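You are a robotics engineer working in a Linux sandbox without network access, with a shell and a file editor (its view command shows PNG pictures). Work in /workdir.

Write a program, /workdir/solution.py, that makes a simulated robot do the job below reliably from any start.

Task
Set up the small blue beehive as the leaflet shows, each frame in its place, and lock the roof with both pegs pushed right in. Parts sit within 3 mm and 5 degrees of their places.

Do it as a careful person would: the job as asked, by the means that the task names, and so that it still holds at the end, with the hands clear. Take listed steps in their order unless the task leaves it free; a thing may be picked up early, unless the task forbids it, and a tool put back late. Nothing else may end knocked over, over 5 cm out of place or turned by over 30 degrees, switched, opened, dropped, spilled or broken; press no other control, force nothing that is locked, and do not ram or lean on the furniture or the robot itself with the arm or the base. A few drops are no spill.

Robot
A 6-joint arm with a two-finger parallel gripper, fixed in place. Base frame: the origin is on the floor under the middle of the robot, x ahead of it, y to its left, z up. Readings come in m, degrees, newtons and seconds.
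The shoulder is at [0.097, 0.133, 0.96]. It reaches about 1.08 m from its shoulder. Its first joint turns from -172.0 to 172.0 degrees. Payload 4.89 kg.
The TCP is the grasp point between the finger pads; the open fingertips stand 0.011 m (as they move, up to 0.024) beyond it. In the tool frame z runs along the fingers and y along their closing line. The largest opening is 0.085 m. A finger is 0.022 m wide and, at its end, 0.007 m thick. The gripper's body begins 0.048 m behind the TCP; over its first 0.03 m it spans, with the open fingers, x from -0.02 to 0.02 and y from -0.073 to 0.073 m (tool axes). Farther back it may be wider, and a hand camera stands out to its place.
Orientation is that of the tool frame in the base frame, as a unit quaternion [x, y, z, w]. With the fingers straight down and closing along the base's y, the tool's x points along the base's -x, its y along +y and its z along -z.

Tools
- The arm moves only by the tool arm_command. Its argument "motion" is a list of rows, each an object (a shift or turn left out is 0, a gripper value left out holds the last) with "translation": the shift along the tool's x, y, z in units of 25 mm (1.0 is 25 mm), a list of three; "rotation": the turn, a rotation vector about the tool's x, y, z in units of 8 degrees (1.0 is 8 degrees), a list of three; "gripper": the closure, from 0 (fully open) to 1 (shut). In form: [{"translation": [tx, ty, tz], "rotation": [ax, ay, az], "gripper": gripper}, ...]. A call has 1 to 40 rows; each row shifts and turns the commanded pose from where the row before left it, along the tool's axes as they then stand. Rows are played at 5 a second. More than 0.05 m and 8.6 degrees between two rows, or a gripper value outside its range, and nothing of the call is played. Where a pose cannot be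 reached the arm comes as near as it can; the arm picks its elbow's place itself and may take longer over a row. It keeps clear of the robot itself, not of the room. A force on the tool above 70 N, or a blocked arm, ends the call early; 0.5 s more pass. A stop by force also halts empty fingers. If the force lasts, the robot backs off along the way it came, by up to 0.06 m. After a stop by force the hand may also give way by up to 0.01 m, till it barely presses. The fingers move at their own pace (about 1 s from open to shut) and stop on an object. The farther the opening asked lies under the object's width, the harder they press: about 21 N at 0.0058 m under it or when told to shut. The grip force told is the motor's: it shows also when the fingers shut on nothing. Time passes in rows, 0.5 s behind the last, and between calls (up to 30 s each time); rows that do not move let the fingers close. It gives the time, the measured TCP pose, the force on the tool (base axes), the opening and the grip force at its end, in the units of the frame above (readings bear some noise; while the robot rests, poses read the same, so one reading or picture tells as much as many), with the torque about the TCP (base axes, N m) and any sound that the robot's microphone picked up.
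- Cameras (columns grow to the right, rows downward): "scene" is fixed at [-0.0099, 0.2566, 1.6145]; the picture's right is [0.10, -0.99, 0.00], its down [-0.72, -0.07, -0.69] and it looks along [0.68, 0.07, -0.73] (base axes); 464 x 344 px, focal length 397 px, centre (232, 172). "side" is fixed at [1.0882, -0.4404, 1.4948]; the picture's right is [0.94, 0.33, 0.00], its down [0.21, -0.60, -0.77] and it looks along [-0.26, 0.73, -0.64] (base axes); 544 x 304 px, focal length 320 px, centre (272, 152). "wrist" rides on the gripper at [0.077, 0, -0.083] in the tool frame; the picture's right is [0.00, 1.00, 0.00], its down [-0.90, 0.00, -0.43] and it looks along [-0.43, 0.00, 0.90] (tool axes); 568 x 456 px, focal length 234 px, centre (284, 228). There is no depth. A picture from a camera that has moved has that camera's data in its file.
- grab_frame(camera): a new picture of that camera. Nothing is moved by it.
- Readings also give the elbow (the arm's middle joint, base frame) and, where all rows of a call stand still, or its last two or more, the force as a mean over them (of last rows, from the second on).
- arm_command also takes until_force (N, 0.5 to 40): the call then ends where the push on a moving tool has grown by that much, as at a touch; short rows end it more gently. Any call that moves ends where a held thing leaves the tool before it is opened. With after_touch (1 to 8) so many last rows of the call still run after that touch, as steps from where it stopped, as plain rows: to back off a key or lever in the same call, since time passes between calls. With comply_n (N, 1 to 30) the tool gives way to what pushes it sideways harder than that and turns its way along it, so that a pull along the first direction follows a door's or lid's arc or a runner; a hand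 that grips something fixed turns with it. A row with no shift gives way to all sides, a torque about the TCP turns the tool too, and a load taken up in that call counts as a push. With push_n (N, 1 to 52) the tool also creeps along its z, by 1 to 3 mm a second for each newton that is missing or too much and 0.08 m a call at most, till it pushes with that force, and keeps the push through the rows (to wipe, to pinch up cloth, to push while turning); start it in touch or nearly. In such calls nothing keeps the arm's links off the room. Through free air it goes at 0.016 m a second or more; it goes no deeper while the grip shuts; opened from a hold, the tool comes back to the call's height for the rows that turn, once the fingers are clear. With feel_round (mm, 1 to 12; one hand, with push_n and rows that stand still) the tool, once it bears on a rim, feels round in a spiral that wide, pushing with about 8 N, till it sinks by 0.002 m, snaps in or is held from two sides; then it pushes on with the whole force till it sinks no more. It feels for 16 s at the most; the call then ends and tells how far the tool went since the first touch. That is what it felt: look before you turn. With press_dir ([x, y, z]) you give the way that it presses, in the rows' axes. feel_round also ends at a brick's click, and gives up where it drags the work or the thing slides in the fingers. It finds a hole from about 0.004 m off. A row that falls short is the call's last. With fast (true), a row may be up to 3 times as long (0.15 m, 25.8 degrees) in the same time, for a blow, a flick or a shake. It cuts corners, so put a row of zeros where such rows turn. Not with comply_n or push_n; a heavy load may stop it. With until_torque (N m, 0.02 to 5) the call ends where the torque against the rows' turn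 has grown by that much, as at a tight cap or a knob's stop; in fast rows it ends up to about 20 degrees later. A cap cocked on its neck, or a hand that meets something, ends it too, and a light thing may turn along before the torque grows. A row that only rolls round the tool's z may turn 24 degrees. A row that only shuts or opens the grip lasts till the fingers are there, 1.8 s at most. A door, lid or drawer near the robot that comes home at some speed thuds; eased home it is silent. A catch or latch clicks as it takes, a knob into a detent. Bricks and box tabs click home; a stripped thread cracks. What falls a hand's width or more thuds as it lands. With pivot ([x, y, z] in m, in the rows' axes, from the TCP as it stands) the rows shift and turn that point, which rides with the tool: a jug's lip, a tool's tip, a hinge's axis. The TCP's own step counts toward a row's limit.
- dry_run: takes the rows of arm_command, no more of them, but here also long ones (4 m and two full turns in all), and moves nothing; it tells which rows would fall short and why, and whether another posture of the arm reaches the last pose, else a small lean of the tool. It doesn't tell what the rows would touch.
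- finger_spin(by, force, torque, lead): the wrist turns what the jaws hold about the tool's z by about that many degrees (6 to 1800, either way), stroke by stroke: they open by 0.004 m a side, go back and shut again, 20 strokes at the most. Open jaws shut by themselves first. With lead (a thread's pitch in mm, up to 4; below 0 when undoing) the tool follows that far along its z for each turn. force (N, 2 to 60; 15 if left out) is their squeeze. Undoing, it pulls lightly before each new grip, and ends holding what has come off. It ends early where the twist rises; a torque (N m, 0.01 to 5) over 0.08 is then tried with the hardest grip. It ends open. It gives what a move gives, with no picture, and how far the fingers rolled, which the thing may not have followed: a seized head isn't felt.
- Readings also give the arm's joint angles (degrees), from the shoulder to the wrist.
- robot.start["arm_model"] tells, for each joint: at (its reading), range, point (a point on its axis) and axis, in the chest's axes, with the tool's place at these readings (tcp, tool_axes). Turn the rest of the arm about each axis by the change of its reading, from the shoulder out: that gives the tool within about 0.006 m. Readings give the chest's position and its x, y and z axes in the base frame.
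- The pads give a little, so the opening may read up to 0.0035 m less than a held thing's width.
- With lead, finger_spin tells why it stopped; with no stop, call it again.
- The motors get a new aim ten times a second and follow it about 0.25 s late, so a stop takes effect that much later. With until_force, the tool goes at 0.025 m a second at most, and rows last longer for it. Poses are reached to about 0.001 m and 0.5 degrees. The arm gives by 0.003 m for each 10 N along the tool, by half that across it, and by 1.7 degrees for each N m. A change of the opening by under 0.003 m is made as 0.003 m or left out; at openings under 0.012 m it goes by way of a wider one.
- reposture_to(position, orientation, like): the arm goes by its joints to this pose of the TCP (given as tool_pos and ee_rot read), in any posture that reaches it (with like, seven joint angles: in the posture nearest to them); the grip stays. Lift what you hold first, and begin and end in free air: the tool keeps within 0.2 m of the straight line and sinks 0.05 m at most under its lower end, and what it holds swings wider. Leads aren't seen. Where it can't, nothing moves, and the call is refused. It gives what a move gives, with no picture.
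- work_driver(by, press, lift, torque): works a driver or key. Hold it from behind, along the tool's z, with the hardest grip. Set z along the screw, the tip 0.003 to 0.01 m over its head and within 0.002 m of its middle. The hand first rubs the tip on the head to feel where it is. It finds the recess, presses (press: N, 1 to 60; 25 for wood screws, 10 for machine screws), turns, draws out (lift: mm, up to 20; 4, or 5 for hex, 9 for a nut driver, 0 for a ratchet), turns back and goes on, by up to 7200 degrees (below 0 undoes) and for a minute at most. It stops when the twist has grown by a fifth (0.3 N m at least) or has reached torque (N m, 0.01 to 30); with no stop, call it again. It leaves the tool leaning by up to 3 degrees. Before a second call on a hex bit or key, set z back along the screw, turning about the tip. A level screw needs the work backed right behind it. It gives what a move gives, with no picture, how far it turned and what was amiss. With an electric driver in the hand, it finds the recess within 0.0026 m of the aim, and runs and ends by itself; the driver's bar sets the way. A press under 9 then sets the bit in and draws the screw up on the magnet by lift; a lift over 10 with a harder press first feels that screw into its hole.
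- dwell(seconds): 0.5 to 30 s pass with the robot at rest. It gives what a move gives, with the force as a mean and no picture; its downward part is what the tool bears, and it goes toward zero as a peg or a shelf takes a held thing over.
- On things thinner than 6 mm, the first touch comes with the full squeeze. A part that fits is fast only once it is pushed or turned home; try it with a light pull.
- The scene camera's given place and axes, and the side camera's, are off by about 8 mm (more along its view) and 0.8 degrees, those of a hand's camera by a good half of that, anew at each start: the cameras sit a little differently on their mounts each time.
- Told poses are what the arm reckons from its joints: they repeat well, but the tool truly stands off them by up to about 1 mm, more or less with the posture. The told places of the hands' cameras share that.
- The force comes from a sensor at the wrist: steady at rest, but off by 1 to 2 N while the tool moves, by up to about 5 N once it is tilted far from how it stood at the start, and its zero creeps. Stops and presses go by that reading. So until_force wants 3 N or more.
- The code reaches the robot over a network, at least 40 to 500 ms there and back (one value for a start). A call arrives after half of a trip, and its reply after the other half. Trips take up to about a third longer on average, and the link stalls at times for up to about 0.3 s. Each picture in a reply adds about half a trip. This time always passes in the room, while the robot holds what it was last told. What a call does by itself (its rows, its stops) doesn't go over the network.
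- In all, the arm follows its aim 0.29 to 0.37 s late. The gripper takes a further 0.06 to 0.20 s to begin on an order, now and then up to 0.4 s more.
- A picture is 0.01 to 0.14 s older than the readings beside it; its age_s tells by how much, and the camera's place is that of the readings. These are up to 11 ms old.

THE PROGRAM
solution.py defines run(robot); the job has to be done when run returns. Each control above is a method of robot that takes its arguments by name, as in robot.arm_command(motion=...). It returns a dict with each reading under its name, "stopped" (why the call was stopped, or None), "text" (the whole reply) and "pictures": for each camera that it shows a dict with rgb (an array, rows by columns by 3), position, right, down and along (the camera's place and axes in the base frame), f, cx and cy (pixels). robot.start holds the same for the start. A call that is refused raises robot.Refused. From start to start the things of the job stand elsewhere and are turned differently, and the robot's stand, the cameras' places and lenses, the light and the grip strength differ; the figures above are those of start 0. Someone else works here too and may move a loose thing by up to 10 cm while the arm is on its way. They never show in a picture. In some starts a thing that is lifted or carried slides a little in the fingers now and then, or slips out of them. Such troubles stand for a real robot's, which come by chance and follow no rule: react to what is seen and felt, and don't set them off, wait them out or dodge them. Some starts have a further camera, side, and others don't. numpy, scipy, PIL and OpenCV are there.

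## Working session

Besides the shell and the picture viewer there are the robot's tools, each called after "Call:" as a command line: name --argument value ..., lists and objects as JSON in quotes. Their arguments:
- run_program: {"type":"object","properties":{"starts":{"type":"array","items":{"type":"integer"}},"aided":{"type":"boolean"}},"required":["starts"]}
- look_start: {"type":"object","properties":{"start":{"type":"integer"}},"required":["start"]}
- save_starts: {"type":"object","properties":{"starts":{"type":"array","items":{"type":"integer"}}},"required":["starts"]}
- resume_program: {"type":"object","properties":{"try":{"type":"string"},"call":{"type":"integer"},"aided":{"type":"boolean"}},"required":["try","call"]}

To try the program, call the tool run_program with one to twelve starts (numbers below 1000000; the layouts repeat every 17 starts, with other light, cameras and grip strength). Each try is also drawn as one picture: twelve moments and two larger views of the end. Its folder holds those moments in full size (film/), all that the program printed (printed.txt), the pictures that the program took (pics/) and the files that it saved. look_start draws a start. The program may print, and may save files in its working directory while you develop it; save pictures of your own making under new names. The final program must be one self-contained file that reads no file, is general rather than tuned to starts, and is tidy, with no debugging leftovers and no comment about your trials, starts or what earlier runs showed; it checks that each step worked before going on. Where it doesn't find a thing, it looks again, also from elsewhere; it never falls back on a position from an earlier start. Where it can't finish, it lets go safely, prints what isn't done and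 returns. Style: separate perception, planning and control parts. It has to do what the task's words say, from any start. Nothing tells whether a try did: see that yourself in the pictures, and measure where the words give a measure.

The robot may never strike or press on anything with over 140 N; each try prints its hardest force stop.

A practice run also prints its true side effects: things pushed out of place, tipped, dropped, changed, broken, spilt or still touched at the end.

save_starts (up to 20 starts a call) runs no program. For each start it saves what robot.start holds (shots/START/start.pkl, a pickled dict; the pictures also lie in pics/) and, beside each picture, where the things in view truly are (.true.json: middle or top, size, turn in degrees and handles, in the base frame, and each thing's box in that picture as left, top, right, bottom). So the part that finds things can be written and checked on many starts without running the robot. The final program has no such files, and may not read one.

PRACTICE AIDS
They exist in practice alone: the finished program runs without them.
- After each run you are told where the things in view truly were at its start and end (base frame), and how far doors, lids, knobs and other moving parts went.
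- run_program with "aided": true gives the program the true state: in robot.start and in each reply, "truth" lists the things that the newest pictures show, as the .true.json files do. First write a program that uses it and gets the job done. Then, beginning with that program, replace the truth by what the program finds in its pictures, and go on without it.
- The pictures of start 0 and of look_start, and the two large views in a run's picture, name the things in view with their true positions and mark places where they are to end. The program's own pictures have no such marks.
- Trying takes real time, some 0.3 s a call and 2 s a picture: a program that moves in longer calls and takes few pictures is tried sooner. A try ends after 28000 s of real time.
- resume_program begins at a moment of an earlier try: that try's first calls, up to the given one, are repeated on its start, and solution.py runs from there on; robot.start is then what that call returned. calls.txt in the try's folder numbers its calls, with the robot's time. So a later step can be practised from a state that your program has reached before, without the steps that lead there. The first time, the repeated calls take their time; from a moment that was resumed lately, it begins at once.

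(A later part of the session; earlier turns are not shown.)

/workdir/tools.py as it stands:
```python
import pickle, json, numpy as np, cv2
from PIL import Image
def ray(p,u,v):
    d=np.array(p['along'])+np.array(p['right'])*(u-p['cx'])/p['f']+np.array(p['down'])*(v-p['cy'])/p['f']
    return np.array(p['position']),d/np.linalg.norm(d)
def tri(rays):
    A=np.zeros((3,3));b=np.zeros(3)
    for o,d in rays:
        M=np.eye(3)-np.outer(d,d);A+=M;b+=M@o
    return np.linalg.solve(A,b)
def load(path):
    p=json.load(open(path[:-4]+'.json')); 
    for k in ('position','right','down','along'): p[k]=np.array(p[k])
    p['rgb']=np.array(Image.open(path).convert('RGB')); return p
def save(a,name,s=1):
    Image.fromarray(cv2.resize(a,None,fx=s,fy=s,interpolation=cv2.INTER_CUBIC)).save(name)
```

```bash
cd /workdir; head -40 runs/005_start10/printed.txt | cut -c1-220; python3 -c "
from tools import *
import glob
f=sorted(glob.glob('runs/005_start10/pics/*wrist.png'))[1:]
print([x[-13:-10] for x in f])
ims=[np.array(Image.open(x).convert('RGB')) for x in f]
for im,x in zip(ims,f): cv2.putText(im,x[-13:-10],(5,20),0,0.6,(255,255,0),1)
while len(ims)%4: ims.append(ims[0]*0)
for k in range(len(ims)//4):
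    save(np.vstack([np.hstack(ims[4*k:4*k+2]),np.hstack(ims[4*k+2:4*k+4])]),f'v/c{k}.png',1.7)
"
```

```text
go err [0.4 0.1 0.1] [-0.11  0.    0.  ] None [48.3, 13.5, 0.0, 81.0, 94.6, 90.0, 48.3] []
go err [-0.6  0.1  0.2] [-0.05  0.23 -0.11] None [28.7, 16.4, 0.0, 74.9, 76.0, 94.3, -15.8] []
go err [ 0.6 -0.3  0.1] [ 0.42 -0.06  0.1 ] None [28.7, 16.7, 0.0, 81.0, 83.0, 94.6, -15.7] []
[0.483 0.363 1.055]
go err [-0.2  0.2  0.2] [-0.3  -0.18 -0.15] None [30.3, 31.7, 0.0, 79.0, 86.1, 95.9, -13.5] []
[0.507 0.387 0.922]
go err [ 0.   0.3 -0.4] [-0.03  0.35  0.04] None [27.1, 16.1, 0.0, 105.2, 125.2, 88.8, -17.9] []
[0.503 0.383 0.93 ]
go err [-0.4  1.   0.9] [ 0.02 -0.19  0.03] None [33.9, 27.8, 0.0, 91.7, 114.3, 91.1, -11.1] []
[0.5   0.451 0.892]
go err [ 0.  -1.1 -1.1] [-0.02 -0.11 -0.11] None [17.2, -0.6, 0.0, 139.7, 156.5, 81.0, -26.5] []
[0.409 0.289 0.892]
go err [0.2 0.1 0.3] [0.1  0.12 0.44] None [24.4, 13.6, 0.0, 121.7, 134.6, 90.4, -20.2] []
[0.436 0.316 0.851]
go err [-0.   0.4  0.5] [-0.17 -0.18 -0.19] None [27.8, 21.1, 0.0, 101.5, 103.0, 95.8, -16.4] []
[0.448 0.328 0.885]
go err [ 0.1 -0.1 -0.9] [-0.06 -0.15 -0.01] None [27.7, 14.5, 0.0, 92.1, 87.2, 95.7, -16.5] []
go err [0.5 0.5 0.3] [ 0.26  0.05 -0.04] None [27.8, 9.6, 0.0, 100.9, 110.5, 90.5, 52.7] []
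go err [-0.8 -0.1 -0.4] [ 0.16 -0.39 -0.18] None [27.9, 11.7, 0.0, 105.2, 117.3, 90.7, 52.7] []
[0.474 0.367 0.957]
go err [ 0.1 -0.2  0.7] [-0.24  0.25  0.08] None [30.5, 6.7, 0.0, 130.5, 147.4, 99.9, 44.7] []
[0.407 0.312 0.877]
go err [-0.7  0.6 -0.7] [ 0.01  0.11 -0.  ] None [30.6, -5.1, 0.0, 120.3, 125.2, 99.9, 44.9] []
go err [1.  0.9 0.4] [0.39 0.22 0.09] None [25.5, 9.5, 0.0, 101.0, 110.9, 89.7, -89.4] []
go err [-0.7 -0.6  0.1] [-0.11 -0.14  0.25] None [25.4, 11.8, 0.0, 104.9, 116.7, 89.4, -89.4] []
[0.487 0.354 0.957]
go err [ 0.1 -0.7  0.9] [-0.02  0.28  0.01] None [13.3, 6.1, 0.0, 127.4, 133.0, 75.8, -91.9] []
[0.432 0.287 0.877]
go err [ 0.4 -0.2 -0.3] [ 0.08 -0.06 -0.08] None [13.2, -4.5, 0.0, 116.8, 111.9, 75.8, -91.9] []
go err [-0.9 -0.5  0.3] [ 0.1   0.1  -0.22] None [52.5, 41.5, 0.0, 51.0, 67.2, 86.8, 6.7] []
go err [-0.7  0.7 -0.9] [ 0.03 -0.06 -0.19] None [52.6, 44.1, 0.0, 61.1, 79.9, 86.8, 6.7] []
[0.346 0.614 0.902]
go err [ 0.2 -0.7  0.7] [-0.25  0.26  0.04] None [54.3, 23.4, 0.0, 96.5, 124.0, 90.5, 9.3] []
[0.317 0.586 0.919]
go err [0.3 0.4 0.3] [ 0.06  0.15 -0.11] None [54.4, 19.0, 0.0, 90.0, 113.0, 90.5, 9.3] []
go err [-0.7  1.1  0.1] [-0.12 -0.09  0.4 ] None [68.4, 28.8, 0.0, 75.5, 103.5, 104.6, 93.9] []
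go err [ 0.8 -0.3 -1.1] [ 0.13 -0.17 -0.33] None [68.3, 33.9, 0.0, 83.7, 116.6, 104.6, 93.1] []
[0.243 0.659 0.897]
go err [-0.1 -0.5  0.9] [-0.2   0.16  0.03] None [68.2, 28.6, 0.0, 75.7, 103.5, 104.5, 93.1] []
go err [-0.7 -0.1  0.6] [-0.05 -0.2  -0.1 ] None [54.3, 16.9, 0.0, 88.6, 80.7, 86.0, 8.3] []
['004', '007', '009', '011', '013', '016', '018', '023', '025', '030', '032', '037', '039', '044', '049', '052', '057', '059', '064', '066', '069', '073', '078', '083', '088', '090']
```

View /workdir/v/c0.png

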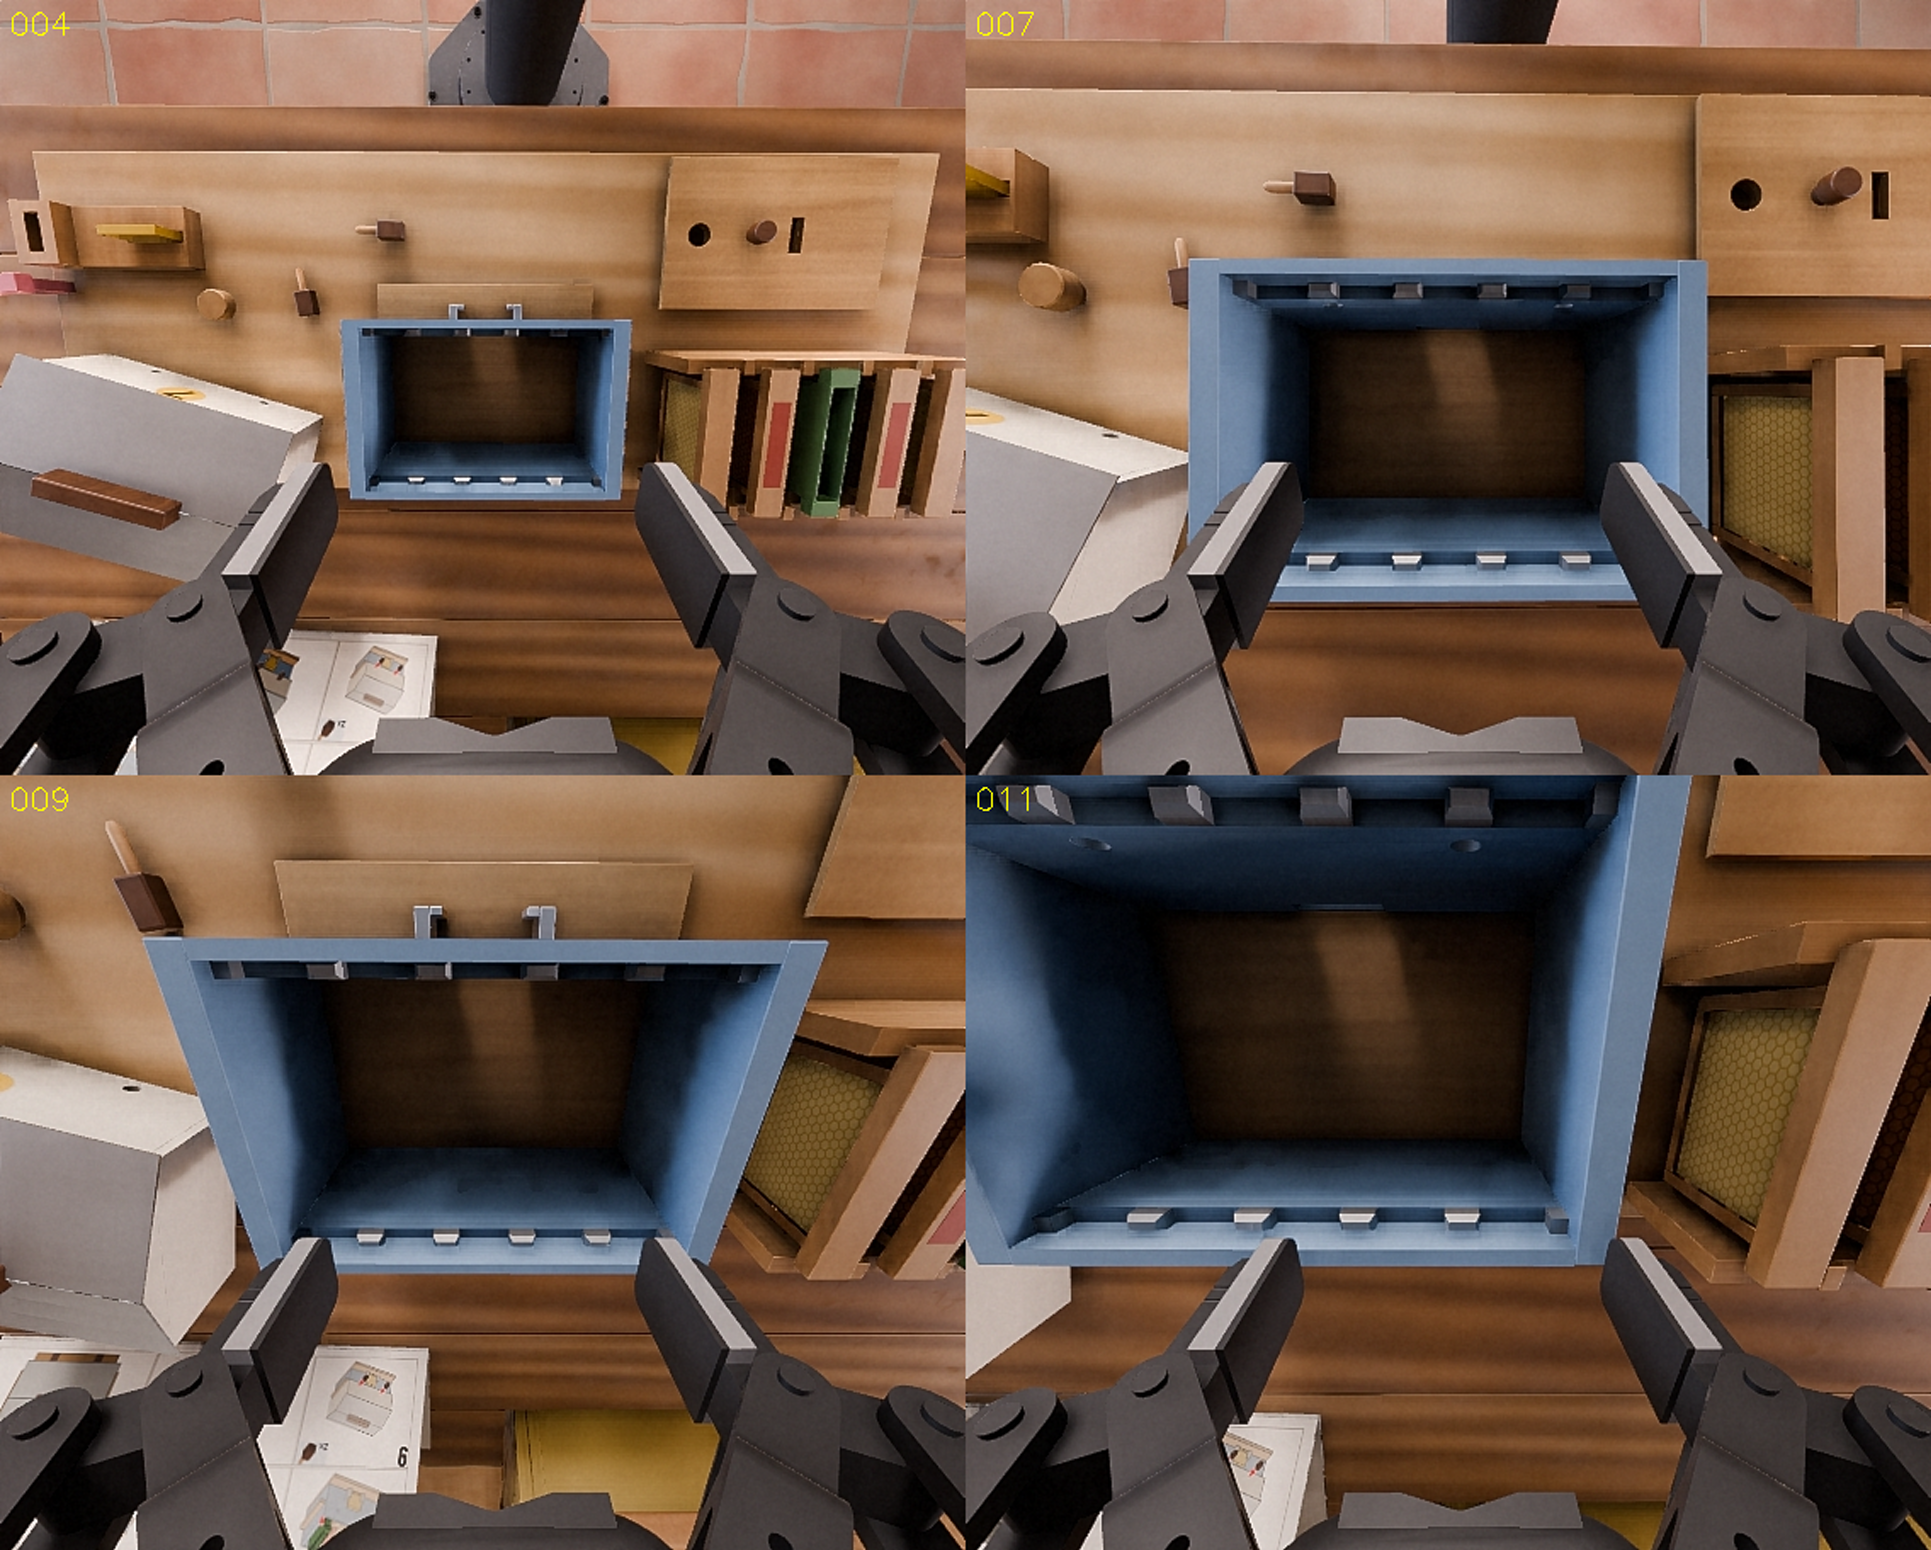

